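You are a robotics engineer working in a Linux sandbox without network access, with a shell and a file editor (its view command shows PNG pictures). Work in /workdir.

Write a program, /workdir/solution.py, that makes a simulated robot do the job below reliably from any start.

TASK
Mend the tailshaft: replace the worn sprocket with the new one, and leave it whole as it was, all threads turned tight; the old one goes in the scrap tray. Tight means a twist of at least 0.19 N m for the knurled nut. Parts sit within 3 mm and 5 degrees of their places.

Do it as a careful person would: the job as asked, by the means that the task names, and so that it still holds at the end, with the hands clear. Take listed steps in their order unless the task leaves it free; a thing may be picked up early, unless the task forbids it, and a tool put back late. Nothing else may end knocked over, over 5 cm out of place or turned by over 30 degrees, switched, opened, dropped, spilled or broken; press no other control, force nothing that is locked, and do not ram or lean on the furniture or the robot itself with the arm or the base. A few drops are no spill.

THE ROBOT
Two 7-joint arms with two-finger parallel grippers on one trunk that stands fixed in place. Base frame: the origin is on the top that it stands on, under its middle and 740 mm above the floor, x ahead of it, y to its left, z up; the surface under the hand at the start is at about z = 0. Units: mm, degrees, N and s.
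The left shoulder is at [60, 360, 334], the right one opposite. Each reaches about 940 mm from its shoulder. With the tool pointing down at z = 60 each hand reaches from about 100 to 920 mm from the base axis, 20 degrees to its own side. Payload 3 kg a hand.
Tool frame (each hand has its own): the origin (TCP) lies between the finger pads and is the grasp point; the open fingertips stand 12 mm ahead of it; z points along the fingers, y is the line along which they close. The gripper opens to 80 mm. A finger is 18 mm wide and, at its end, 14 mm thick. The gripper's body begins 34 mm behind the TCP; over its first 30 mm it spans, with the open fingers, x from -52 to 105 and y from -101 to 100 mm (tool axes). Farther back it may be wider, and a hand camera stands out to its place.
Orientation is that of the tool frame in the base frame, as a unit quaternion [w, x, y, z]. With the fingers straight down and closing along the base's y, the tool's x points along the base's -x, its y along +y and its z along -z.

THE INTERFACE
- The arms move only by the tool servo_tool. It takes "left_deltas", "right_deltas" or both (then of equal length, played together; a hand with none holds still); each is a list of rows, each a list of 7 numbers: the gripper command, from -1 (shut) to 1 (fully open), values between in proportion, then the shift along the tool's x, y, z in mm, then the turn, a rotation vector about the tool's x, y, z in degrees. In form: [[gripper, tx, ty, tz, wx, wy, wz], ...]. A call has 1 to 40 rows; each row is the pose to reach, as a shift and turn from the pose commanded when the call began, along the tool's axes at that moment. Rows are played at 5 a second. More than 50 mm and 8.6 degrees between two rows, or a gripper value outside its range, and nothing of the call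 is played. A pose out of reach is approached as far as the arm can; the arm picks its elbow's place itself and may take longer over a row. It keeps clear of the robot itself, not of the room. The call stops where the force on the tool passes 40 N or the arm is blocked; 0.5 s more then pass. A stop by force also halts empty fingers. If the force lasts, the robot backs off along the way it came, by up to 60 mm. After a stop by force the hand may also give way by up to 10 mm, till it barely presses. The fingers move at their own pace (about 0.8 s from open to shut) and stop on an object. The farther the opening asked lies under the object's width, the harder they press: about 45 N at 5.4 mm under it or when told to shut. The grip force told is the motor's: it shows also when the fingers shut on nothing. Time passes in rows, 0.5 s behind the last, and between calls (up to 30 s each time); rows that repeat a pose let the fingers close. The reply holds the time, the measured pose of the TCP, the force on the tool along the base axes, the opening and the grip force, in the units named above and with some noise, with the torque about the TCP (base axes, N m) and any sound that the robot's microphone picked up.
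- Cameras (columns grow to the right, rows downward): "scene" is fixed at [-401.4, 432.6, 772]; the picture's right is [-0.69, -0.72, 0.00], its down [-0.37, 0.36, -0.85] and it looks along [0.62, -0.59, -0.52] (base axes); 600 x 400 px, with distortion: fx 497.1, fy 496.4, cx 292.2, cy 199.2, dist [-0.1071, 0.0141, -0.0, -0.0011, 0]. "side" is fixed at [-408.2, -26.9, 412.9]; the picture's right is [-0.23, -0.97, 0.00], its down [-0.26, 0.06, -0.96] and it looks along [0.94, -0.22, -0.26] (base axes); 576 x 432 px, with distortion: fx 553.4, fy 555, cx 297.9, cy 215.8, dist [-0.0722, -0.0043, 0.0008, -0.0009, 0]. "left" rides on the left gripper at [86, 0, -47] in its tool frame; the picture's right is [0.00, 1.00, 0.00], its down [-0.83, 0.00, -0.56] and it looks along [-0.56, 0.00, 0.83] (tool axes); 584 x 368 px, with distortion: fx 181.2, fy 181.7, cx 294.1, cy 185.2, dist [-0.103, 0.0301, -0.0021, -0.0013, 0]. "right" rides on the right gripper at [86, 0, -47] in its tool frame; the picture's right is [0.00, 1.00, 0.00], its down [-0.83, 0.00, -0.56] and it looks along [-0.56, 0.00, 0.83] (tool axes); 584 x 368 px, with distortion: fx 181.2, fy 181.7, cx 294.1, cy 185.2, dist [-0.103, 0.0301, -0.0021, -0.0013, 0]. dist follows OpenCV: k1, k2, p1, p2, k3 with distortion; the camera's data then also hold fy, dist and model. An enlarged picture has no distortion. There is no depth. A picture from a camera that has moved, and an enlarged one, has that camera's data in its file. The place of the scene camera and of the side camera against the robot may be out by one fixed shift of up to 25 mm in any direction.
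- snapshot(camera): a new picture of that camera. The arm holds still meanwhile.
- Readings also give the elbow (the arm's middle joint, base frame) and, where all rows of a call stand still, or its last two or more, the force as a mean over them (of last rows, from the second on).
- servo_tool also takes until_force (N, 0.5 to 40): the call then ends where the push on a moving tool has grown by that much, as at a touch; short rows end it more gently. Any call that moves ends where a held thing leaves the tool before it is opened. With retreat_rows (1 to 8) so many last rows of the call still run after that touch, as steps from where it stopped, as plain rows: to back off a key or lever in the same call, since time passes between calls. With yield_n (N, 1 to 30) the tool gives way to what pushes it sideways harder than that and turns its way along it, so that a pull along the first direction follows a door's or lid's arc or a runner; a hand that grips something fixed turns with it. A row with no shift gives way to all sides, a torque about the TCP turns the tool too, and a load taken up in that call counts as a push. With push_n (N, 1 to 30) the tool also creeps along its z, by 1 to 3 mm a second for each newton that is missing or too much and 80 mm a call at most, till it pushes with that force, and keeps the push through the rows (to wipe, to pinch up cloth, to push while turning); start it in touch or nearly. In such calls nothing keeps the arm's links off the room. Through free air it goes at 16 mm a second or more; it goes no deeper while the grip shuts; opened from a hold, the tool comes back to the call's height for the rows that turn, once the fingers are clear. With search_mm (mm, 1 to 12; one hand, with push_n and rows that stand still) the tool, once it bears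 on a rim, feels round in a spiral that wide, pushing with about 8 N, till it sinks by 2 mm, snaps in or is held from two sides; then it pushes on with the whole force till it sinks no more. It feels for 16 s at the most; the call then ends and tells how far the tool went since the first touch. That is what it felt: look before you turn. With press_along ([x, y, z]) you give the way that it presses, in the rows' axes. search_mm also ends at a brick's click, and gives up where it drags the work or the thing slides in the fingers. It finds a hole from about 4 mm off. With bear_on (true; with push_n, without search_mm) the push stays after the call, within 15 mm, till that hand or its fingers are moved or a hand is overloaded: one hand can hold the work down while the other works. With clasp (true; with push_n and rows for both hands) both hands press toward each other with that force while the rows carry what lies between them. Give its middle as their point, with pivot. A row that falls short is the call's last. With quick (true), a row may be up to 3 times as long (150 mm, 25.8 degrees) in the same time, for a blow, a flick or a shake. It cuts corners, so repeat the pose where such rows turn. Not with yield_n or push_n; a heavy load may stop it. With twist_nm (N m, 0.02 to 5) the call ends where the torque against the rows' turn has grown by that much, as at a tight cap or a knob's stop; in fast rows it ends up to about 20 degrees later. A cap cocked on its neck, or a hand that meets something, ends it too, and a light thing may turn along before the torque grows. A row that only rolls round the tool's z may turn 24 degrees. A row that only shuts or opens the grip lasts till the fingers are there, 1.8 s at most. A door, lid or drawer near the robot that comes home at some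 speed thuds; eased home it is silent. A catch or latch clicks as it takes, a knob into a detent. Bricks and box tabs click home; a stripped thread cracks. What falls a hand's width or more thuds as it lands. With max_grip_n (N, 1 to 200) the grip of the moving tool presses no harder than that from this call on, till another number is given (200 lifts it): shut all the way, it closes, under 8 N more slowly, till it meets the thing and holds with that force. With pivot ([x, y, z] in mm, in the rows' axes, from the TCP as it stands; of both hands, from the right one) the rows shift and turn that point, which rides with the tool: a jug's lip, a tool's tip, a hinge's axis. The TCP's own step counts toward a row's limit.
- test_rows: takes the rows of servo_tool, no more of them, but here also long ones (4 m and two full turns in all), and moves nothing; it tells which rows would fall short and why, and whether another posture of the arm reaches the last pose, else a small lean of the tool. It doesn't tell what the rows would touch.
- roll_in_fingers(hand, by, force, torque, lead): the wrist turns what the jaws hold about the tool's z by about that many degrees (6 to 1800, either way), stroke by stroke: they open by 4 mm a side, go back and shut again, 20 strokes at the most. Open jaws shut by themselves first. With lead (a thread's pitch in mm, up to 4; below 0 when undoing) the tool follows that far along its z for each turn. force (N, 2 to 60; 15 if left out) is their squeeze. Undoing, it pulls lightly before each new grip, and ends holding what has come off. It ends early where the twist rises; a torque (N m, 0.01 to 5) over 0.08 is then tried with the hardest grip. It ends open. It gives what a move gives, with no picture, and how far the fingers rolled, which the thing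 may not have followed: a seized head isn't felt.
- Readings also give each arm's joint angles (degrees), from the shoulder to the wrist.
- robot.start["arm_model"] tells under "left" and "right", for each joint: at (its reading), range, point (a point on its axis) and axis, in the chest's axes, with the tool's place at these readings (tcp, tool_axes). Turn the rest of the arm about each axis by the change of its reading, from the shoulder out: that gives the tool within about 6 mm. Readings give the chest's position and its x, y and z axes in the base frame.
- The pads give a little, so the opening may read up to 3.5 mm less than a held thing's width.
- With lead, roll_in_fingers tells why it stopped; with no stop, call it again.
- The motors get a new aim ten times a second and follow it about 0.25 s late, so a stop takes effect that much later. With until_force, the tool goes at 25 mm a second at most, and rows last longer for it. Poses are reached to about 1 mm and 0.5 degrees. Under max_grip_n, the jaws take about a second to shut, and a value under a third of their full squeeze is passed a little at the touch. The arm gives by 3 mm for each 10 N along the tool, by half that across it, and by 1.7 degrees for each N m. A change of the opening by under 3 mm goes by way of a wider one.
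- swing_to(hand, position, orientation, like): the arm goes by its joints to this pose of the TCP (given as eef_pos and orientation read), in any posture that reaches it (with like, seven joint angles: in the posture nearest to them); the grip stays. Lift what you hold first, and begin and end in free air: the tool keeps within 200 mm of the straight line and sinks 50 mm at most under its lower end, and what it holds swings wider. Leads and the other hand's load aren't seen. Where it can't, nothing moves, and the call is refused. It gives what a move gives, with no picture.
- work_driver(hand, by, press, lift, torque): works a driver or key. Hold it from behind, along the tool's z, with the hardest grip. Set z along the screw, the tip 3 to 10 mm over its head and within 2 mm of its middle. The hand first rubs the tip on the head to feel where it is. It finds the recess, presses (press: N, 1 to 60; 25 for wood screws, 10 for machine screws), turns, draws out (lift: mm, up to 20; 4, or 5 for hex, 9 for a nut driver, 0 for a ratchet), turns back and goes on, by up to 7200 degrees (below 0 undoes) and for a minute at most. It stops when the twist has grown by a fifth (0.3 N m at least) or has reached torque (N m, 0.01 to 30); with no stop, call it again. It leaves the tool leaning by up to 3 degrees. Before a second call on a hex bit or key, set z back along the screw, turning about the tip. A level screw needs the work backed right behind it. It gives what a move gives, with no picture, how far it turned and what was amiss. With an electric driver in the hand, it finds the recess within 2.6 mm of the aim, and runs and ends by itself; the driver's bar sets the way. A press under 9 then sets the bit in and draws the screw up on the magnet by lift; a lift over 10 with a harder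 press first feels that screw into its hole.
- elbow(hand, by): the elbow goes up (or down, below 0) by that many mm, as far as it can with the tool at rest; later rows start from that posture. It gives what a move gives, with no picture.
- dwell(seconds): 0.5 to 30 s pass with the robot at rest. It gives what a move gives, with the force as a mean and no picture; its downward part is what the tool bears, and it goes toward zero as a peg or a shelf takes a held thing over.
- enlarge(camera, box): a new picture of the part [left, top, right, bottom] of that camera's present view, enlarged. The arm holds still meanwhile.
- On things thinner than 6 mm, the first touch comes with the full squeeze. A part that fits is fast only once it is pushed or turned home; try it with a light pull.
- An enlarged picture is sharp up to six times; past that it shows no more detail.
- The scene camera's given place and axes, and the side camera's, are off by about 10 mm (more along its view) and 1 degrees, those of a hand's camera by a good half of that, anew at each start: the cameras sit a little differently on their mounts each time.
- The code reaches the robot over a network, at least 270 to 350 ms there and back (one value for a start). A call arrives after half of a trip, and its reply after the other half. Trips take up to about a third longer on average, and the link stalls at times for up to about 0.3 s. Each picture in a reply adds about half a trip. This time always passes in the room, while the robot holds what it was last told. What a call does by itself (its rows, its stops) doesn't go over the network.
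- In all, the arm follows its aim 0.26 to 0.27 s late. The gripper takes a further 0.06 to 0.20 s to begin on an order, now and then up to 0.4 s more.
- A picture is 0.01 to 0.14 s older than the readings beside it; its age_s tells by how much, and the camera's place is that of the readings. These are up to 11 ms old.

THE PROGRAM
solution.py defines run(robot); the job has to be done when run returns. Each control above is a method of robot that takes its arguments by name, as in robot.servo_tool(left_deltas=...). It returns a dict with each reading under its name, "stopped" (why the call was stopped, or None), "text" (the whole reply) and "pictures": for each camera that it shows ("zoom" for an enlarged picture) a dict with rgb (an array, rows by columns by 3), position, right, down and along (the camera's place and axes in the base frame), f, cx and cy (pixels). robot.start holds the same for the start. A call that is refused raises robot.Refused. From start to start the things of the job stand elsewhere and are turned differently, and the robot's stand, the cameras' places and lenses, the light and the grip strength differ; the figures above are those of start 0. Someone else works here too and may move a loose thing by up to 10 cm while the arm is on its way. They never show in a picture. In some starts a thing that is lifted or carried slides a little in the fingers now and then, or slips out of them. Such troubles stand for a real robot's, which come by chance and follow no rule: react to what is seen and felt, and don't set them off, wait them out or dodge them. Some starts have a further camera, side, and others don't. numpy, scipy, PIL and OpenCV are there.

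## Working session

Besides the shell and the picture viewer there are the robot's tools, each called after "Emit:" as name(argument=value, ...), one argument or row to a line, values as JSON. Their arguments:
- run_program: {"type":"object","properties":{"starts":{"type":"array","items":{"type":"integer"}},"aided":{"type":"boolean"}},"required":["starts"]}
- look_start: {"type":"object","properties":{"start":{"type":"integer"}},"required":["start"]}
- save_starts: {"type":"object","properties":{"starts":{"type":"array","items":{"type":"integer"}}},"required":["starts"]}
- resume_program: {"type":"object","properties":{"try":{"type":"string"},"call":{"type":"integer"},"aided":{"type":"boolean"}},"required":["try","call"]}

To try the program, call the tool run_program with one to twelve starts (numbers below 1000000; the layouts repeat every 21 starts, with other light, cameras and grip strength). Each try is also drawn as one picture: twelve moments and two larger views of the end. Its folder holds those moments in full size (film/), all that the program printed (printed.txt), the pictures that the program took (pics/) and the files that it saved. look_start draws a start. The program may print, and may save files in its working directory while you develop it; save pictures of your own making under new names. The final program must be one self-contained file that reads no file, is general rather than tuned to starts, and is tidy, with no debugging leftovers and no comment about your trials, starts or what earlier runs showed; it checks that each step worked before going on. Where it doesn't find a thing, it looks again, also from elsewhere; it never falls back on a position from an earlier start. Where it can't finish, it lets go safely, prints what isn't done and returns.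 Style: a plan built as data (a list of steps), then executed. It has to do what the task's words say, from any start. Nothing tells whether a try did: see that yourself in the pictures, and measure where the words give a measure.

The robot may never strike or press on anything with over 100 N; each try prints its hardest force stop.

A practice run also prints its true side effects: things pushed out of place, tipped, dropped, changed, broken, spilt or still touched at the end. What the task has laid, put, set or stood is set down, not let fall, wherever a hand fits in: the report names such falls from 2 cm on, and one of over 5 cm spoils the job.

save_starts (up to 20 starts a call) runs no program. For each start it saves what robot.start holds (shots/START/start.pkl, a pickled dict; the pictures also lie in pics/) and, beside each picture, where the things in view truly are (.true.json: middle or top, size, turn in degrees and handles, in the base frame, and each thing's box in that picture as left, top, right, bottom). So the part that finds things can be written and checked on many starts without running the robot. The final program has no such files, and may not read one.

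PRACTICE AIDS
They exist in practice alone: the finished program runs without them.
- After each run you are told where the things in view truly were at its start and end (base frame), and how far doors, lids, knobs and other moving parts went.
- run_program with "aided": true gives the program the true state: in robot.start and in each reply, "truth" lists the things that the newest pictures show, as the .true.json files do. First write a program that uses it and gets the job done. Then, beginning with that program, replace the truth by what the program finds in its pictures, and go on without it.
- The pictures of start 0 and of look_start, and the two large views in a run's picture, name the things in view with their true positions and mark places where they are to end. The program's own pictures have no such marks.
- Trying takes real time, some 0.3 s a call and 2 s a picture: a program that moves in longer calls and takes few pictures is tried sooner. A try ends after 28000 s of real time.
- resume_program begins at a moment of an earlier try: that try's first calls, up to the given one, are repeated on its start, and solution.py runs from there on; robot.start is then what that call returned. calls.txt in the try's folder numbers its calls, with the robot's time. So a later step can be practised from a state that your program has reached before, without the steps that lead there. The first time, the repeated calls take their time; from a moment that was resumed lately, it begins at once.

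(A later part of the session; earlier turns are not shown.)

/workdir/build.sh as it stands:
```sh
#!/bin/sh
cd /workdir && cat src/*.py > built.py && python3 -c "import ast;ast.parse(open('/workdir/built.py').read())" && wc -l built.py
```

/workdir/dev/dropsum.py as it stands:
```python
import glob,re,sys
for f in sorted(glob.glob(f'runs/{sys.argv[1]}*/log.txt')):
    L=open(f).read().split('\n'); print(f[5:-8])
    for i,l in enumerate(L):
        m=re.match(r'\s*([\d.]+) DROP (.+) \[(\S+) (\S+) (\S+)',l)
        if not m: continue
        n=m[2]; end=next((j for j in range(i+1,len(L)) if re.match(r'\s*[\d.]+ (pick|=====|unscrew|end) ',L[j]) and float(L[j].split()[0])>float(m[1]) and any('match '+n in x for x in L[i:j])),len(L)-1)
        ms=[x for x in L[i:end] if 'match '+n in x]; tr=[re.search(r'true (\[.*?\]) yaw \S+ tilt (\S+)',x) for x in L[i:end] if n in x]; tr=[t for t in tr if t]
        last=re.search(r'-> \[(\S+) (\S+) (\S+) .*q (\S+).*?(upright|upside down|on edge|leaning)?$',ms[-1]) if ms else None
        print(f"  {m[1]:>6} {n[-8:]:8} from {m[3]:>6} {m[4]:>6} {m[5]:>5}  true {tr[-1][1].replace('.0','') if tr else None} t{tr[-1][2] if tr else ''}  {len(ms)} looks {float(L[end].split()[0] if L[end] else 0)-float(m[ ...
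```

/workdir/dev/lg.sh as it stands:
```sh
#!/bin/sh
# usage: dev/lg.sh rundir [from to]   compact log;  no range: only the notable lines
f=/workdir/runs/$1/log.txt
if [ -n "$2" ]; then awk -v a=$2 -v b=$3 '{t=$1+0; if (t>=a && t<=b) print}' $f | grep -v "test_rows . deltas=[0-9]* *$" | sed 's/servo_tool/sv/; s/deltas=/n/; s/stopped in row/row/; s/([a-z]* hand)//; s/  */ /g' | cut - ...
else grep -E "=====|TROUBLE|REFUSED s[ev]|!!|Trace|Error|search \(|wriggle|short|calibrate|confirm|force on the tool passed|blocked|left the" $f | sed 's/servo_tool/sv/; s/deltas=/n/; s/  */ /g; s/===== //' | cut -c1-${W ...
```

Emit:
run_program(
  starts=[0,11,12,13,14,16],
  aided=true,
)

```text
start 0: the program ran to its end; ended at 922 s after 418 calls; force stops 0; side effects: none; picture: runs/039_start0/film.png
truly, at the start (base frame, mm): guide disc middle [223.0, -202.0, 32.0], turned -45.0 degrees; new sprocket middle [289.0, -107.0, 14.0], turned -156.0 degrees; guide disc middle [223.0, -202.0, 72.0], turned -45.0 degrees; spacer sleeve middle [223.0, -202.0, 86.0], turned -45.0 degrees; shaft bearing middle [223.0, -202.0, 100.0], turned -45.0 degrees; thrust collar middle [223.0, -202.0, 110.0], turned -45.0 degrees; knurled nut middle [223.0, -202.0, 122.0], turned -45.0 degrees; worn sprocket middle [223.0, -202.0, 52.0], turned -45.0 degrees; scrap tray top [370.0, -308.0, 4.0], turned -46.0 degrees; leaflet middle [507.0, 10.0, 133.0], turned -62.0 degrees; scrap tray middle [370.0, -308.0, 15.0], turned -46.0 degrees
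truly, at the end (base frame, mm): guide disc middle [222.0, -202.0, 32.0], turned -45.0 degrees; new sprocket middle [223.0, -202.0, 52.0], turned -134.0 degrees; guide disc middle [223.0, -202.0, 72.0], turned -44.0 degrees; spacer sleeve middle [223.0, -202.0, 86.0], turned -29.0 degrees; shaft bearing middle [223.0, -202.0, 100.0], turned -59.0 degrees; thrust collar middle [223.0, -202.0, 110.0], turned -85.0 degrees; knurled nut middle [223.0, -202.0, 122.0], turned 25.0 degrees; worn sprocket middle [368.0, -298.0, 18.0], turned -86.0 degrees; scrap tray top [370.0, -308.0, 4.0], turned -46.0 degrees
Trying again, as the knurled nut has left the fingers.
Trying again, as the shaft bearing has left the fingers.
Trying again, as the guide disc has left the fingers.
Trying again, as the worn sprocket has left the fingers.
Trying again, as the new sprocket has left the fingers.
Trying again, as the shaft bearing has left the fingers.
Trying again, as the thrust collar has left the fingers.
Trying again, as the knurled nut has left the fingers.
The tailshaft is mended.

start 11: the program ran to its end; ended at 1268 s after 544 calls; force stops 0; side effects: none; picture: runs/039_start11/film.png
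truly, at the start (base frame, mm): guide disc middle [223.0, 202.0, 32.0], turned -135.0 degrees; new sprocket middle [310.0, 338.0, 14.0], turned 168.0 degrees; guide disc middle [223.0, 202.0, 72.0], turned -135.0 degrees; spacer sleeve middle [223.0, 202.0, 86.0], turned -135.0 degrees; shaft bearing middle [223.0, 202.0, 100.0], turned -135.0 degrees; thrust collar middle [223.0, 202.0, 110.0], turned -135.0 degrees; knurled nut middle [223.0, 202.0, 122.0], turned -135.0 degrees; worn sprocket middle [223.0, 202.0, 52.0], turned -135.0 degrees; scrap tray top [66.0, 162.0, 4.0], turned -138.0 degrees
truly, at the end (base frame, mm): guide disc middle [223.0, 202.0, 32.0], turned -136.0 degrees; new sprocket middle [223.0, 201.0, 52.0], turned -135.0 degrees; guide disc middle [223.0, 202.0, 72.0], turned -135.0 degrees; spacer sleeve middle [223.0, 201.0, 86.0], turned -83.0 degrees; shaft bearing middle [223.0, 201.0, 100.0], turned 180.0 degrees; thrust collar middle [223.0, 201.0, 110.0], turned 178.0 degrees; knurled nut middle [223.0, 202.0, 122.0], turned 50.0 degrees; worn sprocket middle [69.0, 160.0, 18.0], turned 165.0 degrees; scrap tray top [66.0, 162.0, 4.0], turned -138.0 degrees
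Trying again, as the knurled nut has left the fingers.
Trying again, as the knurled nut has left the fingers.
Trying again, as the views of the thrust collar from the left hand do not agree.
Trying again, as the spacer sleeve has left the fingers.
Trying again, as the shaft bearing has left the fingers.
Trying again, as the thrust collar has left the fingers.
Trying again, as the knurled nut has left the fingers.
The tailshaft is mended.

start 12: the program ran to its end; ended at 943 s after 389 calls; force stops 2, the hardest at 40 N; side effects: none; picture: runs/039_start12/film.png
truly, at the start (base frame, mm): guide disc middle [165.0, -50.0, 32.0], turned -90.0 degrees; new sprocket middle [194.0, 171.0, 14.0], turned -16.0 degrees; guide disc middle [165.0, -50.0, 72.0], turned -90.0 degrees; spacer sleeve middle [165.0, -50.0, 86.0], turned -90.0 degrees; shaft bearing middle [165.0, -50.0, 100.0], turned -90.0 degrees; thrust collar middle [165.0, -50.0, 110.0], turned -90.0 degrees; knurled nut middle [165.0, -50.0, 122.0], turned -90.0 degrees; worn sprocket middle [165.0, -50.0, 52.0], turned -90.0 degrees; scrap tray top [272.0, -204.0, 4.0], turned -101.0 degrees; leaflet middle [549.0, -33.0, 133.0], turned -96.0 degrees; scrap tray middle [272.0, -204.0, 15.0], turned -101.0 degrees
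truly, at the end (base frame, mm): guide disc middle [165.0, -50.0, 32.0], turned -89.0 degrees; new sprocket middle [165.0, -50.0, 52.0], turned 0.0 degrees; guide disc middle [165.0, -50.0, 72.0], turned -91.0 degrees; spacer sleeve middle [165.0, -50.0, 86.0], turned -103.0 degrees; shaft bearing middle [165.0, -50.0, 100.0], turned 14.0 degrees; thrust collar middle [165.0, -50.0, 110.0], turned -95.0 degrees; knurled nut middle [165.0, -50.0, 122.0], turned -162.0 degrees; worn sprocket middle [274.0, -207.0, 18.0], turned -127.0 degrees; scrap tray top [272.0, -204.0, 4.0], turned -101.0 degrees
Trying again, as the knurled nut has left the fingers.
Trying again, as the spacer sleeve has left the fingers.
Trying again, as the shaft bearing has left the fingers.
Trying again, as the shaft bearing does not go down the shaft.
Trying again, as the thrust collar has left the fingers.
Trying again, as the knurled nut has left the fingers.
The tailshaft is mended.

start 13: the program ran to its end; ended at 1041 s after 464 calls; force stops 0; side effects: none; picture: runs/039_start13/film.png
truly, at the start (base frame, mm): guide disc middle [131.0, 11.0, 32.0], turned 45.0 degrees; new sprocket middle [-81.0, -208.0, 14.0], turned 137.0 degrees; guide disc middle [131.0, 11.0, 72.0], turned 45.0 degrees; spacer sleeve middle [131.0, 11.0, 86.0], turned 45.0 degrees; shaft bearing middle [131.0, 11.0, 100.0], turned 45.0 degrees; thrust collar middle [131.0, 11.0, 110.0], turned 45.0 degrees; knurled nut middle [131.0, 11.0, 122.0], turned 45.0 degrees; worn sprocket middle [131.0, 11.0, 52.0], turned 45.0 degrees; scrap tray top [289.0, 59.0, 4.0], turned 31.0 degrees; scrap tray middle [289.0, 59.0, 15.0], turned 31.0 degrees
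truly, at the end (base frame, mm): guide disc middle [131.0, 11.0, 32.0], turned 45.0 degrees; new sprocket middle [131.0, 11.0, 52.0], turned 45.0 degrees; guide disc middle [131.0, 10.0, 72.0], turned -45.0 degrees; spacer sleeve middle [131.0, 11.0, 86.0], turned 6.0 degrees; shaft bearing middle [131.0, 11.0, 100.0], turned 32.0 degrees; thrust collar middle [131.0, 11.0, 110.0], turned 6.0 degrees; knurled nut middle [131.0, 11.0, 122.0], turned 89.0 degrees; worn sprocket middle [290.0, 62.0, 18.0], turned 31.0 degrees; scrap tray top [289.0, 59.0, 4.0], turned 31.0 degrees
Trying again, as the knurled nut has left the fingers.
Trying again, as the shaft bearing has left the fingers.
Trying again, as the spacer sleeve has left the fingers.
Trying again, as the guide disc has left the fingers.
Trying again, as the new sprocket has left the fingers.
Trying again, as the spacer sleeve has left the fingers.
Trying again, as the shaft bearing has left the fingers.
Trying again, as the thrust collar has left the fingers.
Trying again, as the knurled nut has left the fingers.
The tailshaft is mended.

start 14: the program ran to its end; ended at 777 s after 353 calls; force stops 0; side effects: none; picture: runs/039_start14/film.png
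truly, at the start (base frame, mm): guide disc middle [223.0, 202.0, 32.0], turned -135.0 degrees; new sprocket middle [196.0, 430.0, 14.0], turned -36.0 degrees; guide disc middle [223.0, 202.0, 72.0], turned -135.0 degrees; spacer sleeve middle [223.0, 202.0, 86.0], turned -135.0 degrees; shaft bearing middle [223.0, 202.0, 100.0], turned -135.0 degrees; thrust collar middle [223.0, 202.0, 110.0], turned -135.0 degrees; knurled nut middle [223.0, 202.0, 122.0], turned -135.0 degrees; worn sprocket middle [223.0, 202.0, 52.0], turned -135.0 degrees; scrap tray top [64.0, 164.0, 4.0], turned -141.0 degrees
truly, at the end (base frame, mm): guide disc middle [223.0, 201.0, 32.0], turned -135.0 degrees; new sprocket middle [223.0, 201.0, 52.0], turned -46.0 degrees; guide disc middle [223.0, 201.0, 72.0], turned -135.0 degrees; spacer sleeve middle [223.0, 202.0, 86.0], turned -131.0 degrees; shaft bearing middle [223.0, 202.0, 100.0], turned -136.0 degrees; thrust collar middle [223.0, 202.0, 110.0], turned -157.0 degrees; knurled nut middle [223.0, 202.0, 122.0], turned 17.0 degrees; worn sprocket middle [72.0, 164.0, 18.0], turned 139.0 degrees; scrap tray top [64.0, 164.0, 4.0], turned -141.0 degrees
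Trying again, as the knurled nut has left the fingers.
Trying again, as the guide disc has left the fingers.
Trying again, as the views of the knurled nut from the left hand do not agree.
Trying again, as the knurled nut has left the fingers.
The tailshaft is mended.

start 16: the program ran to its end; ended at 560 s after 276 calls; force stops 0; side effects: ts worn on the floor; ts worn was dropped, not set down; picture: runs/039_start16/film.png
truly, at the start (base frame, mm): guide disc middle [223.0, -202.0, 32.0], turned -45.0 degrees; new sprocket middle [79.0, -142.0, 14.0], turned -112.0 degrees; guide disc middle [223.0, -202.0, 72.0], turned -45.0 degrees; spacer sleeve middle [223.0, -202.0, 86.0], turned -45.0 degrees; shaft bearing middle [223.0, -202.0, 100.0], turned -45.0 degrees; thrust collar middle [223.0, -202.0, 110.0], turned -45.0 degrees; knurled nut middle [223.0, -202.0, 122.0], turned -45.0 degrees; worn sprocket middle [223.0, -202.0, 52.0], turned -45.0 degrees; scrap tray top [401.0, -312.0, 4.0], turned -81.0 degrees; leaflet middle [487.0, 27.0, 133.0], turned -34.0 degrees; scrap tray middle [401.0, -312.0, 15.0], turned -81.0 degrees
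truly, at the end (base frame, mm): guide disc middle [223.0, -201.0, 32.0], turned -45.0 degrees; new sprocket middle [79.0, -142.0, 14.0], turned -112.0 degrees; guide disc middle [582.0, -199.0, 6.0], turned -134.0 degrees; spacer sleeve middle [300.0, -38.0, 8.0], turned -150.0 degrees; shaft bearing middle [419.0, -141.0, 6.0], turned -10.0 degrees; thrust collar middle [239.0, -20.0, 4.0], turned -45.0 degrees; knurled nut middle [361.0, -80.0, 8.0], turned 154.0 degrees; worn sprocket middle [1667.0, -921.0, -726.0], turned -137.0 degrees; scrap tray top [407.0, -312.0, 4.0], turned -78.0 degrees
Trying again, as the knurled nut has left the fingers.
Trying again, as the worn sprocket has left the fingers.
Stopped, as no picture shows the worn sprocket. Not done: lay the worn sprocket in the scrap tray; put the new sprocket on; put the guide disc on; put the spacer sleeve on; put the shaft bearing on; put the thrust collar on; put the knurled nut on; tighten the knurled nut; see that the worn sprocket still lies in the scrap tray.
```

```bash
cd /workdir; for s in 0 11 12 13 14 16; do cp runs/039_start$s/log.pkl data/k/039_start$s.pkl; done; python3 dev/dropsum.py 039; echo; dev/lg.sh 039_start12; echo; dev/lg.sh 039_start11 | grep -n "calibrate\|TROUBLE"; dev/lg.sh 039_start14 | grep -n "calibrate\|TROUBLE"
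```

```text
039_start0
   143.1 rled nut from  264.8 -192.7 158.2  true [341, -120, 8] t180  1 looks 4s -> ('338.0', '-120.1', '0.0', '0.58', 'upside down')
   241.1  bearing from  374.7 -184.6  93.5  true [381, -189, 6] t0  1 looks 4s -> ('379.6', '-188.9', '0.0', '0.75', 'upright')
   306.1 ide disc from  213.6  -69.8 162.5  true [214, -69, 6] t0  1 looks 4s -> ('212.8', '-68.1', '0.0', '0.78', 'upright')
   330.0 sprocket from  235.2 -195.7 167.8  true [318, -181, 14] t0  9 looks 11s -> ('316.0', '-180.2', '0.0', '0.60', 'upright')
   425.8 sprocket from  282.0  -99.7  77.4  true [281, -99, 14] t0  1 looks 6s -> ('279.3', '-99.1', '0.0', '0.62', 'upright')
   604.5 t collar from  232.3  -79.4 111.8  true [235, -79, 4] t0  1 looks 4s -> ('233.3', '-78.5', '0.0', '0.81', 'upright')
   650.2 rled nut from  224.5 -162.3 160.2  true [229, -131, 18] t90  5 looks 21s -> ('228.0', '-130.8', '0.0', '0.37', 'on edge')
039_start11
   147.4 rled nut from  223.7  181.9 158.8  true [262, 30, 17] t90  35 looks 304s -> ('262.7', '31.8', '0.0', '0.44', 'on edge')
   665.8 r sleeve from  237.3  189.0 163.3  true [310, 67, 13] t90  14 looks 58s -> ('310.9', '68.2', '0.0', '0.58', 'on edge')
  1090.6 rled nut from  285.6    4.5  56.7  true [288, 2, 8] t0  1 looks 6s -> ('287.9', '2.9', '0.0', '0.57', 'upright')
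039_start12
   157.5 rled nut from  269.8  -19.6 123.4  true [270, -19, 8] t0  1 looks 4s -> ('269.0', '-19.4', '0.0', '0.86', 'upright')
   232.3 r sleeve from  226.6    7.7 162.5  true [225, 9, 8] t0  1 looks 5s -> ('224.7', '9.1', '0.0', '0.64', 'upright')
   501.2  bearing from  260.7  -46.0 143.1  true [260, -42, 16] t42  2 looks 10s -> ('261.4', '-44.4', '0.0', '0.35', 'upright')
   633.5 t collar from  255.5   23.7 109.4  true [256, 22, 4] t0  1 looks 4s -> ('255.7', '21.9', '0.0', '0.76', 'upright')
   681.6 rled nut from  179.2  -45.6 158.8  true [350, 6, 8] t0  16 looks 58s -> ('349.0', '5.8', '0.0', '0.57', 'upright')
039_start13
   205.8 rled nut from  184.3  -56.7 124.3  true [184, -57, 8] t0  2 looks 12s -> ('183.7', '-58.9', '0.0', '0.58', 'upright')
   267.8  bearing from  215.8   57.5 159.4  true [273, 92, 10] t0  1 looks 4s -> ('271.5', '92.0', '4.0', '0.83', 'upright')
   323.5 r sleeve from  253.6  210.6  89.0  true [251, 213, 8] t0  1 looks 5s -> ('250.6', '211.9', '0.0', '0.64', 'upright')
   348.7 ide disc from  193.5  112.5 162.3  true [191, 113, 6] t0  1 looks 4s -> ('191.1', '112.7', '0.0', '0.77', 'upright')
   488.7 sprocket from  -83.9 -206.2  61.4  true [-65, -190, 14] t0  1 looks 7s -> ('-66.4', '-189.0', '0.0', '0.55', 'upright')
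   600.9 r sleeve from  204.2  131.2 127.0  true [203, 130, 8] t0  1 looks 4s -> ('202.6', '129.3', '0.0', '0.76', 'upright')
   647.4  bearing from  399.1  161.6  56.1  true [399, 160, 6] t0  1 looks 6s -> ('399.3', '159.1', '0.0', '0.87', 'upright')
   709.1 t collar from  157.7  -42.6 161.9  true [144, -88, 4] t0  3 looks 24s -> ('143.7', '-89.2', '0.0', '0.77', 'upright')
   811.1 rled nut from  183.8  -58.0  52.9  true [184, -57, 8] t0  2 looks 13s -> ('184.2', '-58.6', '0.0', '0.60', 'upright')
039_start14
   156.0 rled nut from  314.6  309.6  92.8  true [315, 309, 8] t0  2 looks 11s -> ('316.6', '308.8', '0.0', '0.60', 'upright')
   275.8 ide disc from  306.6  189.9 163.0  true [307, 190, 6] t0  1 looks 4s -> ('308.1', '188.9', '0.0', '0.77', 'upright')
   604.6 rled nut from  301.5  278.7 146.2  true [301, 279, 8] t0  1 looks 4s -> ('302.2', '278.8', '0.0', '0.50', 'upright')
039_start16
   147.6 rled nut from  224.0 -201.6 159.3  true [223, -202, 133] t0  2 looks 6s -> ('221.8', '-197.9', '130.0', '0.31', None)

0:fth 5:msh 
 5.5 calibrate ('left', 'knurled nut')
45:tknnut 
 160.2 TROUBLE in approach : the knurled nut has left the fingers
 160.2 TROUBLE in set_down : the knurled nut has left the fingers
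161:tknnut 
 161.5 search ('knurled nut',)
161:tthcol 187:tshbea 212:tspsle 
 234.6 #98 sv l n1 [226.2 7.5 162.3 120.4 44.9] w 33.9 F [0.1 0.6 0.1] !! heard: thud 
 235.9 TROUBLE in approach : the spacer sleeve has left the fingers
 235.9 TROUBLE in set_down : the spacer sleeve has left the fingers
237:tspsle 
 237.4 search ('spacer sleeve',)
237:tgudis 266:lwospr 
 317.2 search ('scrap tray',)
 351.4 confirm ('worn sprocket',)
351:pnespr 
 351.4 search ('new sprocket',)
402:pgudis 441:pspsle 486:pshbea 
 502.7 #217 sv l n1 [260.5 -45.9 143.1 164.7 0.1] w 42.5 F [-0.6 -0.2 -0.3] !! heard: thud 
 504.0 TROUBLE in approach : the shaft bearing has left the fingers
 504.0 TROUBLE in slide_on : the shaft bearing has left the fingers
505:pshbea 
 505.3 search ('shaft bearing',)
 555.2 TROUBLE in slide_on : the shaft bearing does not go down the shaft
558:pshbea 618:pthcol 
 636.3 TROUBLE in approach : the thrust collar has left the fingers
 636.3 TROUBLE in slide_on : the thrust collar has left the fingers
637:pthcol 
 637.6 search ('thrust collar',)
663:pknnut 
 663.0 search ('knurled nut',)
 683.0 #306 sv l n1 [178.9 -45.7 159.2 19.5 0.1] w 43.6 F [-1.2 0.1 0.4] !! heard: thud 
 684.3 TROUBLE in approach : the knurled nut has left the fingers
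 684.3 TROUBLE in start_nut : the knurled nut has left the fingers
688:pknnut 
 688.0 search ('knurled nut',)
 776.9 #344 sv l n2 push_n=8 search_mm=4 [162.7 -50.7 134.8 6.3 0.4] w 35.4 F [-0.1 0.1 -1.2] STOP stopped in row 2 (left hand): the force on the tool passed its limit at
 778.7 #345 sv l n8 push_n=4 [162.8 -49.8 134.9 -9.8 0.1] w 35.4 F [-1.5 0.1 1.7] STOP stopped in row 4 (left hand): the force on the tool passed its limit at 40 N (the r
783:tknnut 
 930.3 search ('knurled nut',)
930:sthwor 
 930.3 search ('worn sprocket',)


2: 5.0 calibrate ('right', 'knurled nut')
5: 149.9 TROUBLE in approach : the knurled nut has left the fingers
6: 149.9 TROUBLE in set_down : the knurled nut has left the fingers
18: 514.0 TROUBLE in approach : the knurled nut has left the fingers
19: 514.0 TROUBLE in set_down : the knurled nut has left the fingers
23: 584.5 calibrate ('left', 'thrust collar')
24: 633.4 TROUBLE in calibrate : the views of the thrust collar from the left hand do not agree
25: 633.4 TROUBLE in pick : the views of the thrust collar from the left hand do not agree
28: 668.3 TROUBLE in approach : the spacer sleeve has left the fingers
29: 668.3 TROUBLE in set_down : the spacer sleeve has left the fingers
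41: 981.8 TROUBLE in pick : the shaft bearing has left the fingers
47:1039.9 TROUBLE in approach : the thrust collar has left the fingers
48:1039.9 TROUBLE in slide_on : the thrust collar has left the fingers
53:1093.1 TROUBLE in approach : the knurled nut has left the fingers
54:1093.1 TROUBLE in set_down : the knurled nut has left the fingers
2: 15.8 calibrate ('right', 'knurled nut')
4: 158.7 TROUBLE in approach : the knurled nut has left the fingers
5: 158.7 TROUBLE in set_down : the knurled nut has left the fingers
10: 278.2 TROUBLE in approach : the guide disc has left the fingers
11: 278.2 TROUBLE in set_down : the guide disc has left the fingers
18: 351.6 calibrate ('left', 'knurled nut')
19: 400.0 TROUBLE in calibrate : the views of the knurled nut from the left hand do not agree
20: 400.0 TROUBLE in pick : the views of the knurled nut from the left hand do not agree
22: 401.6 calibrate ('left', 'thrust collar')
27: 607.0 TROUBLE in approach : the knurled nut has left the fingers
28: 607.0 TROUBLE in start_nut : the knurled nut has left the fingers
```

```bash
cd /workdir; W=200 dev/lg.sh 039_start11 583 634 | grep -E "match|mount|approach"; echo; W=200 dev/lg.sh 039_start14 350 440 | grep -E "match|mount|approach|calib"
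```

```text
 584.5 approach left [240.0 20.0 128.0 120.0 30.0] rise 0 cost 5
 604.1 match thrust collar from [240.0 20.0 0.0 75.0] -> [244.3 17.7 0.0 75.0] q 0.77 true [240.0, 19.0, 4.0] yaw -113.0 tilt 0
 604.1 mount [0.0, 0.0, 0.0, -0.0, 0.0, -0.0] [244.29, 17.66] miss 0.00
 604.1 approach left [244.3 17.7 53.0 60.0 45.0] rise 0 cost 9
 608.0 match thrust collar from [244.3 17.7 0.0 75.0] -> [257.3 -1.0 0.0 75.0] q 0.11 true [193.0, -9.0, 4.0] yaw -107.0 tilt 0
 608.0 approach left [244.3 17.7 53.0 60.0 0.0] rise 0 cost 11
 614.0 match thrust collar from [244.3 17.7 0.0 75.0] -> [258.7 -3.2 0.0 75.0] q 0.12 true [193.0, -9.0, 4.0] yaw -107.0 tilt 0
 614.0 approach left [244.3 17.7 53.0 60.0 0.0] rise 0 cost 5
 617.0 match thrust collar from [244.3 17.7 0.0 75.0] -> [258.2 -3.7 0.0 75.0] q 0.11 true [193.0, -9.0, 4.0] yaw -107.0 tilt 0
 617.0 approach left [244.3 17.7 53.0 60.0 45.0] rise 0 cost 10
 622.5 match thrust collar from [244.3 17.7 0.0 75.0] -> [256.0 2.8 0.0 75.0] q 0.10 true [193.0, -9.0, 4.0] yaw -107.0 tilt 0
 622.5 approach left [244.3 17.7 68.0 90.0 20.0] rise 0 cost 4
 626.0 match thrust collar from [244.3 17.7 0.0 75.0] -> [235.4 31.5 0.0 75.0] q 0.07 true [193.0, -9.0, 4.0] yaw -107.0 tilt 0
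 626.0 approach left [244.3 17.7 78.0 105.0 0.0] rise 0 cost 9
 629.6 match thrust collar from [244.3 17.7 0.0 75.0] -> [223.4 19.8 0.0 75.0] q 0.06 true [193.0, -9.0, 4.0] yaw -107.0 tilt 0
 629.6 approach left [244.3 17.7 88.0 60.0 35.0] rise 0 cost 6
 633.4 match thrust collar from [244.3 17.7 0.0 75.0] -> [223.9 8.6 0.0 75.0] q 0.09 true [193.0, -9.0, 4.0] yaw -107.0 tilt 0

 351.6 calibrate ('left', 'knurled nut')
 351.6 approach left [316.6 308.8 135.3 165.0 30.0] rise 0 cost 15
 362.2 match knurled nut from [316.6 308.8 0.0 0.0] -> [316.4 305.4 0.0 0.0] q 0.63 true [315.0, 309.0, 8.0] yaw -156.0 tilt 0
 362.2 mount [0.0, 0.0, -0.0, -0.0, 0.0, 0.0] [316.36, 305.35] miss 0.00
 362.2 approach left [316.4 305.4 60.3 165.0 45.0] rise 0 cost 3
 365.9 match knurled nut from [316.4 305.4 0.0 0.0] -> [307.2 297.2 0.0 0.0] q 0.06 true [388.0, 369.0, 8.0] yaw -154.0 tilt 0
 365.9 approach left [316.4 305.4 60.3 285.0 0.0] rise 0 cost 29
 373.4 match knurled nut from [316.4 305.4 0.0 0.0] -> [298.7 321.1 0.0 0.0] q 0.20 true [388.0, 369.0, 8.0] yaw -154.0 tilt 0
 373.4 approach left [316.4 305.4 60.3 285.0 0.0] rise 0 cost 13
 376.3 match knurled nut from [316.4 305.4 0.0 0.0] -> [298.5 321.6 0.0 0.0] q 0.20 true [388.0, 369.0, 8.0] yaw -154.0 tilt 0
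 376.3 approach left [316.4 305.4 60.3 210.0 45.0] rise 0 cost 15
 382.9 match knurled nut from [316.4 305.4 0.0 0.0] -> [303.5 308.8 0.0 0.0] q 0.05 true [388.0, 369.0, 8.0] yaw -154.0 tilt 0
 382.9 approach left [316.4 305.4 75.3 180.0 20.0] rise 0 cost 22
 386.8 match knurled nut from [316.4 305.4 0.0 0.0] -> [328.9 314.8 0.0 0.0] q 0.09 true [388.0, 369.0, 8.0] yaw -154.0 tilt 0
 386.8 approach left [316.4 305.4 85.3 255.0 0.0] rise 0 cost 34
 393.2 match knurled nut from [316.4 305.4 0.0 0.0] -> [334.4 303.5 0.0 0.0] q 0.04 true [388.0, 369.0, 8.0] yaw -154.0 tilt 0
 393.2 approach left [316.4 305.4 95.3 180.0 35.0] rise 0 cost 19
 400.0 match knurled nut from [316.4 305.4 0.0 0.0] -> [327.5 289.4 0.0 0.0] q 0.04 true [388.0, 369.0, 8.0] yaw -154.0 tilt 0
 400.0 TROUBLE in calibrate : the views of the knurled nut from the left hand do not agree
 401.6 calibrate ('left', 'thrust collar')
 401.6 approach left [400.0 180.0 128.0 150.0 30.0] rise 0 cost 8
 405.3 match thrust collar from [400.0 180.0 0.0 15.0] -> [399.7 176.1 0.0 15.0] q 0.77 true [400.0, 181.0, 4.0] yaw -172.0 tilt 0
 405.3 mount [0.0, -0.0, -0.0, 0.0, 0.0, -0.0] [399.71, 176.15] miss 0.00
 405.3 approach left [399.7 176.1 53.0 225.0 45.0] rise 0 cost 11
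 410.3 match thrust collar from [399.7 176.1 0.0 15.0] -> [403.0 180.0 0.0 15.0] q 0.73 true [400.0, 181.0, 4.0] yaw -172.0 tilt 0
 410.3 mount [2.58, -2.1, 1.1, 0.08, 0.15, -0.03] [399.0, 180.21] miss 0.01
 410.3 approach left [399.0 180.2 53.0 150.0 0.0] rise 0 cost 11
 416.1 match thrust collar from [399.0 180.2 0.0 15.0] -> [401.8 175.9 0.0 15.0] q 0.83 true [400.0, 181.0, 4.0] yaw -172.0 tilt 0
 416.1 mount [1.12, -3.87, 0.27, -0.47, 0.52, -0.13] [399.43, 179.94] miss 0.08
 416.1 approach left [399.4 179.9 53.0 300.0 0.0] rise 0 cost 16
 423.4 match thrust collar from [399.4 179.9 0.0 15.0] -> [399.8 186.8 0.0 15.0] q 0.87 true [400.0, 181.0, 4.0] yaw -172.0 tilt 0
 423.4 mount [2.12, -5.04, -4.59, -0.36, 0.52, -0.05] [399.26, 181.08] miss 0.08
 423.4 approach left [399.3 181.1 53.0 45.0 45.0] rise 0 cost 29
 431.4 match thrust collar from [399.3 181.1 0.0 15.0] -> [395.9 182.0 0.0 15.0] q 0.72 true [400.0, 181.0, 4.0] yaw -172.0 tilt 0
 431.4 mount [1.95, -5.22, -5.0, -0.41, 0.61, 0.1] [399.4, 181.07] miss 0.10
 431.4 approach left [199.9 430.2 21.3 175.8 45.0] rise 40 cost 37
 436.6 match new sprocket from [197.4 430.3 0.0 -34.2] -> [195.4 430.8 0.0 -35.7] q 0.62 true [196.0, 430.0, 14.0] yaw -36.0 tilt 0 upright
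```

```bash
cd /workdir; W=210 dev/lg.sh 039_start12 742 800; W=210 dev/lg.sh 039_start12 895 935
```

```text
 742.2 #329 swing_to l [348.9 5.8 53.4 75.0 -0.2] w 49.6 F [0.0 -0.3 -0.1] q [47, 19, 3, 144, -3, 16, -52] 
 744.3 #331 sv l n1 [349.0 6.0 53.2 75.1 -0.2] w 51.5 F [-0.7 -0.4 -0.8] 
 744.3 #332 enlarge l pic 58 
 744.3 match knurled nut from [349.0 5.8 0.0 0.0] -> [349.1 5.2 0.0 0.0] q 0.84 true [350.0, 6.0, 8.0] yaw -77.0 tilt 0 upright
 747.8 #333 sv l n6 until_force=5 [347.8 3.4 13.8 75.1 -0.2] w 51.5 F [-0.4 -1.1 1.0] 
 750.1 #334 sv l n2 max_grip_n=30.0 [347.8 3.4 14.0 75.1 -0.2] w 35.6 F [-0.2 -0.9 0.4] 
 752.7 #335 sv l n4 until_force=15 [349.0 5.4 52.6 75.1 -0.2] w 35.6 F [-0.5 0.0 0.3] 
 752.7 start_nut ()
 752.7 approach left [164.3 -50.4 138.3 300.0 0.0] rise 21 cost 45
 758.6 #336 sv l n24 [178.6 6.2 160.0 -39.4 0.0] w 35.6 F [-0.2 0.6 -0.6] 
 760.3 #337 sv l n4 [163.1 -50.6 159.8 -60.1 0.2] w 35.6 F [0.1 0.3 -1.3] 
 763.6 #338 swing_to l [370.7 6.6 178.0 -37.8 -6.6] w 35.6 F [-0.4 0.7 -1.2] q [5, 11, 50, 133, -30, 57, -142] 
 766.2 #339 swing_to l [164.1 -50.1 199.3 -59.8 0.2] w 35.6 F [-0.3 0.3 -1.7] q [-30, 32, 103, 148, -44, 49, -133] 
 767.7 #340 swing_to l [164.1 -50.1 159.9 -59.9 0.0] w 35.6 F [0.4 -0.6 -1.3] q [-21, 29, 92, 149, -46, 42, -132] 
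 769.9 #342 sv l n5 [164.5 -50.6 159.5 5.3 -0.1] w 35.6 F [0.8 0.0 -0.7] 
 772.1 #343 sv l n7 until_force=3 [164.6 -50.3 144.1 5.8 -0.1] w 35.6 F [-0.6 0.8 0.6] STOP row 5 : touch 
 772.1 feel_in ('left',)
 776.9 #344 sv l n2 push_n=8 search_mm=4 [162.7 -50.7 134.8 6.3 0.4] w 35.4 F [-0.1 0.1 -1.2] STOP row 2 : the force on the tool passed its limit at 40 N (the readings are from after the stop); the commanded po
 778.7 #345 sv l n8 push_n=4 [162.8 -49.8 134.9 -9.8 0.1] w 35.4 F [-1.5 0.1 1.7] STOP row 4 : the force on the tool passed its limit at 40 N (the readings are from after the stop); the commanded pose is now th
 779.9 #346 sv l n1 until_force=4 [162.8 -49.7 135.0 -9.8 0.1] w 35.4 F [0.2 0.4 0.7] STOP row 1 : touch 
 781.2 #347 sv l n1 [162.8 -49.7 135.0 -9.8 0.1] w 51.3 F [-0.4 -0.4 0.4] 
 783.1 #348 sv l n3 until_force=10 [162.6 -49.7 157.9 -9.8 0.1] w 51.3 F [0.0 0.0 -0.5] 
 783.1 ===== tighten the knurled nut
 783.1 approach left [164.3 -50.4 134.9 315.0 0.0] rise 25 cost 36
 785.0 #349 swing_to l [164.8 -50.1 159.6 -45.4 0.1] w 51.3 F [-0.6 -0.1 0.3] q [-22, 28, 92, 149, -45, 42, -118] 
 787.1 #351 sv l n1 [164.4 -50.5 159.4 -45.2 0.1] w 48.4 F [-0.5 0.5 -0.5] 
 789.1 #352 sv l n3 until_force=5 [165.1 -51.2 136.0 -45.2 0.1] w 48.4 F [0.0 0.3 0.9] 
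 792.8 #353 sv l n7 max_grip_n=12 [164.3 -50.4 134.6 39.2 -0.2] w 35.7 F [-0.9 0.6 -0.3] 
 795.6 #354 sv l n9 twist_nm=0.12 [164.4 -50.5 134.3 -129.3 -0.0] w 35.0 F [-0.5 0.7 -0.6] 
 897.8 #376 roll_in_fingers l by=150.0 force=25 lead=1.75 torque=0.3 [165.5 -48.4 128.6 -111.3 -0.1] w 54.2 F [1.0 -0.6 -0.8] rolled 150.0 q7 -172 
 900.5 #377 sv l n9 [163.7 -50.8 128.4 39.6 -0.2] w 48.0 F [-0.1 0.3 0.3] 
 909.0 #378 roll_in_fingers l by=150.0 force=25 lead=1.75 torque=0.3 [165.3 -48.7 128.0 -110.9 -0.1] w 54.1 F [0.2 0.6 0.0] rolled 150.0 q7 -171 
 911.9 #379 sv l n9 [164.0 -50.2 128.2 39.4 -0.3] w 48.1 F [0.1 1.3 -0.1] 
 927.9 #380 roll_in_fingers l by=150.0 force=25 lead=1.75 torque=0.3 [165.4 -50.5 128.1 -56.5 0.1] w 53.6 F [0.1 -0.2 0.4] rolled 85.0 q7 -121 STOP the twist at the wrist rose to the torque asked for 
 930.3 #381 sv l n4 until_force=10 [165.1 -49.5 158.9 -56.5 0.1] w 53.6 F [0.5 -0.2 -0.5] 
 930.3 search ('knurled nut',)
 930.3 #382 enlarge l pic 59 
 930.3 match knurled nut from [164.3 -50.4 114.5 90.3] -> [164.3 -50.0 114.5 90.3] q 0.48 true [165.0, -50.0, 122.0] yaw -162.0 tilt 0
 930.3 match knurled nut from [164.3 -50.4 124.7 90.3] -> [167.0 -52.7 124.7 90.3] q 0.07 true [165.0, -50.0, 122.0] yaw -162.0 tilt 0
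 930.3 match knurled nut from [164.3 -50.4 130.0 90.3] -> [161.7 -49.7 130.0 90.3] q 0.05 true [165.0, -50.0, 122.0] yaw -162.0 tilt 0
 930.3 ===== see that the worn sprocket still lies in the scrap tray
 930.3 search ('worn sprocket',)
 930.3 #383 snapshot l pic 60 
 930.3 sightings scrap tray 1 views ['[285.2 -190.8 0.0 166.3] 0.57', '[200.0 -102.5 0.0 124.2] 0.24', '[210.0 -194.8 0.0 12.5] 0.21'] true [272.0, -204.0, 15.0] yaw -101.0 tilt 0
 930.3 sightings strays worn sprocket [] true [274.0, -207.0, 18.0] yaw -127.0 tilt 0
 930.3 approach left [273.8 -147.1 230.0 150.0 30.0] rise 0 cost 19
 934.1 #384 swing_to l [521.9 -52.9 297.0 12.9 32.6] w 53.6 F [-0.6 -0.1 0.4] q [-12, 23, 67, 114, -62, 63, -84] 
```

```bash
cd /workdir; ./build.sh; cp built.py solution.py; cp built.py dev/built_040.py; python3 - <<'EOF'
import ast,re,collections
s=open('/workdir/solution.py').read(); t=ast.parse(s)
words=collections.Counter(re.findall(r'[A-Za-z_]\w*',s))
defs=set()
for n in ast.walk(t):
    if isinstance(n,(ast.FunctionDef,ast.ClassDef)): defs.add(n.name)
    if isinstance(n,ast.alias): defs.add(n.asname or n.name)
    if isinstance(n,ast.Attribute) and isinstance(n.ctx,ast.Store): defs.add(n.attr)
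for n in t.body:
    if isinstance(n,ast.Assign):
        defs|={x.id for x in ast.walk(n) if isinstance(x,ast.Name) and isinstance(x.ctx,ast.Store)}
print('used once:',[d for d in defs if words[d]<2])
for f in ast.walk(t):
    if isinstance(f,ast.FunctionDef):
        st={x.id for x in ast.walk(f) if isinstance(x,ast.Name) and isinstance(x.ctx,ast.Store)}|{a.arg for a in f.args.args}
        ld={x.id for x in ast.walk(f) if isinstance(x,ast.Name) and isinstance(x.ctx,ast.Load)}
        u=st-ld-{'_','self'}
        if u: print('unused in',f.name,u)
import builtins
known=set(dir(builtins))|defs
for n in ast.walk(t):
    if isinstance(n,ast.Name) and isinstance(n.ctx,ast.Store): known.add(n.id)
    if isinstance(n,ast.arg): known.add(n.arg)
    if isinstance(n,ast.ExceptHandler) and n.name: known.add(n.name)
print('unknown:',{n.id for n in ast.walk(t) if isinstance(n,ast.Name)}-known)
print('long:',[i for i,l in enumerate(s.split('\n'),1) if len(l)>120])
EOF
grep -nE "open\(|truth|pickle|print\(|TODO|debug" solution.py; md5sum solution.py
```

```text
2017 built.py
used once: ['run']
unknown: set()
long: []
1976:                print(f"Trying again, as {trouble}.")
2013:            print(f"Stopped, as {trouble}. Not done: " + "; ".join(left.text for left in PLAN[index:]) + ".")
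2016:        print("The tailshaft is mended.")
e3892b2c0ee23c901b26d789571bc96a  solution.py
```

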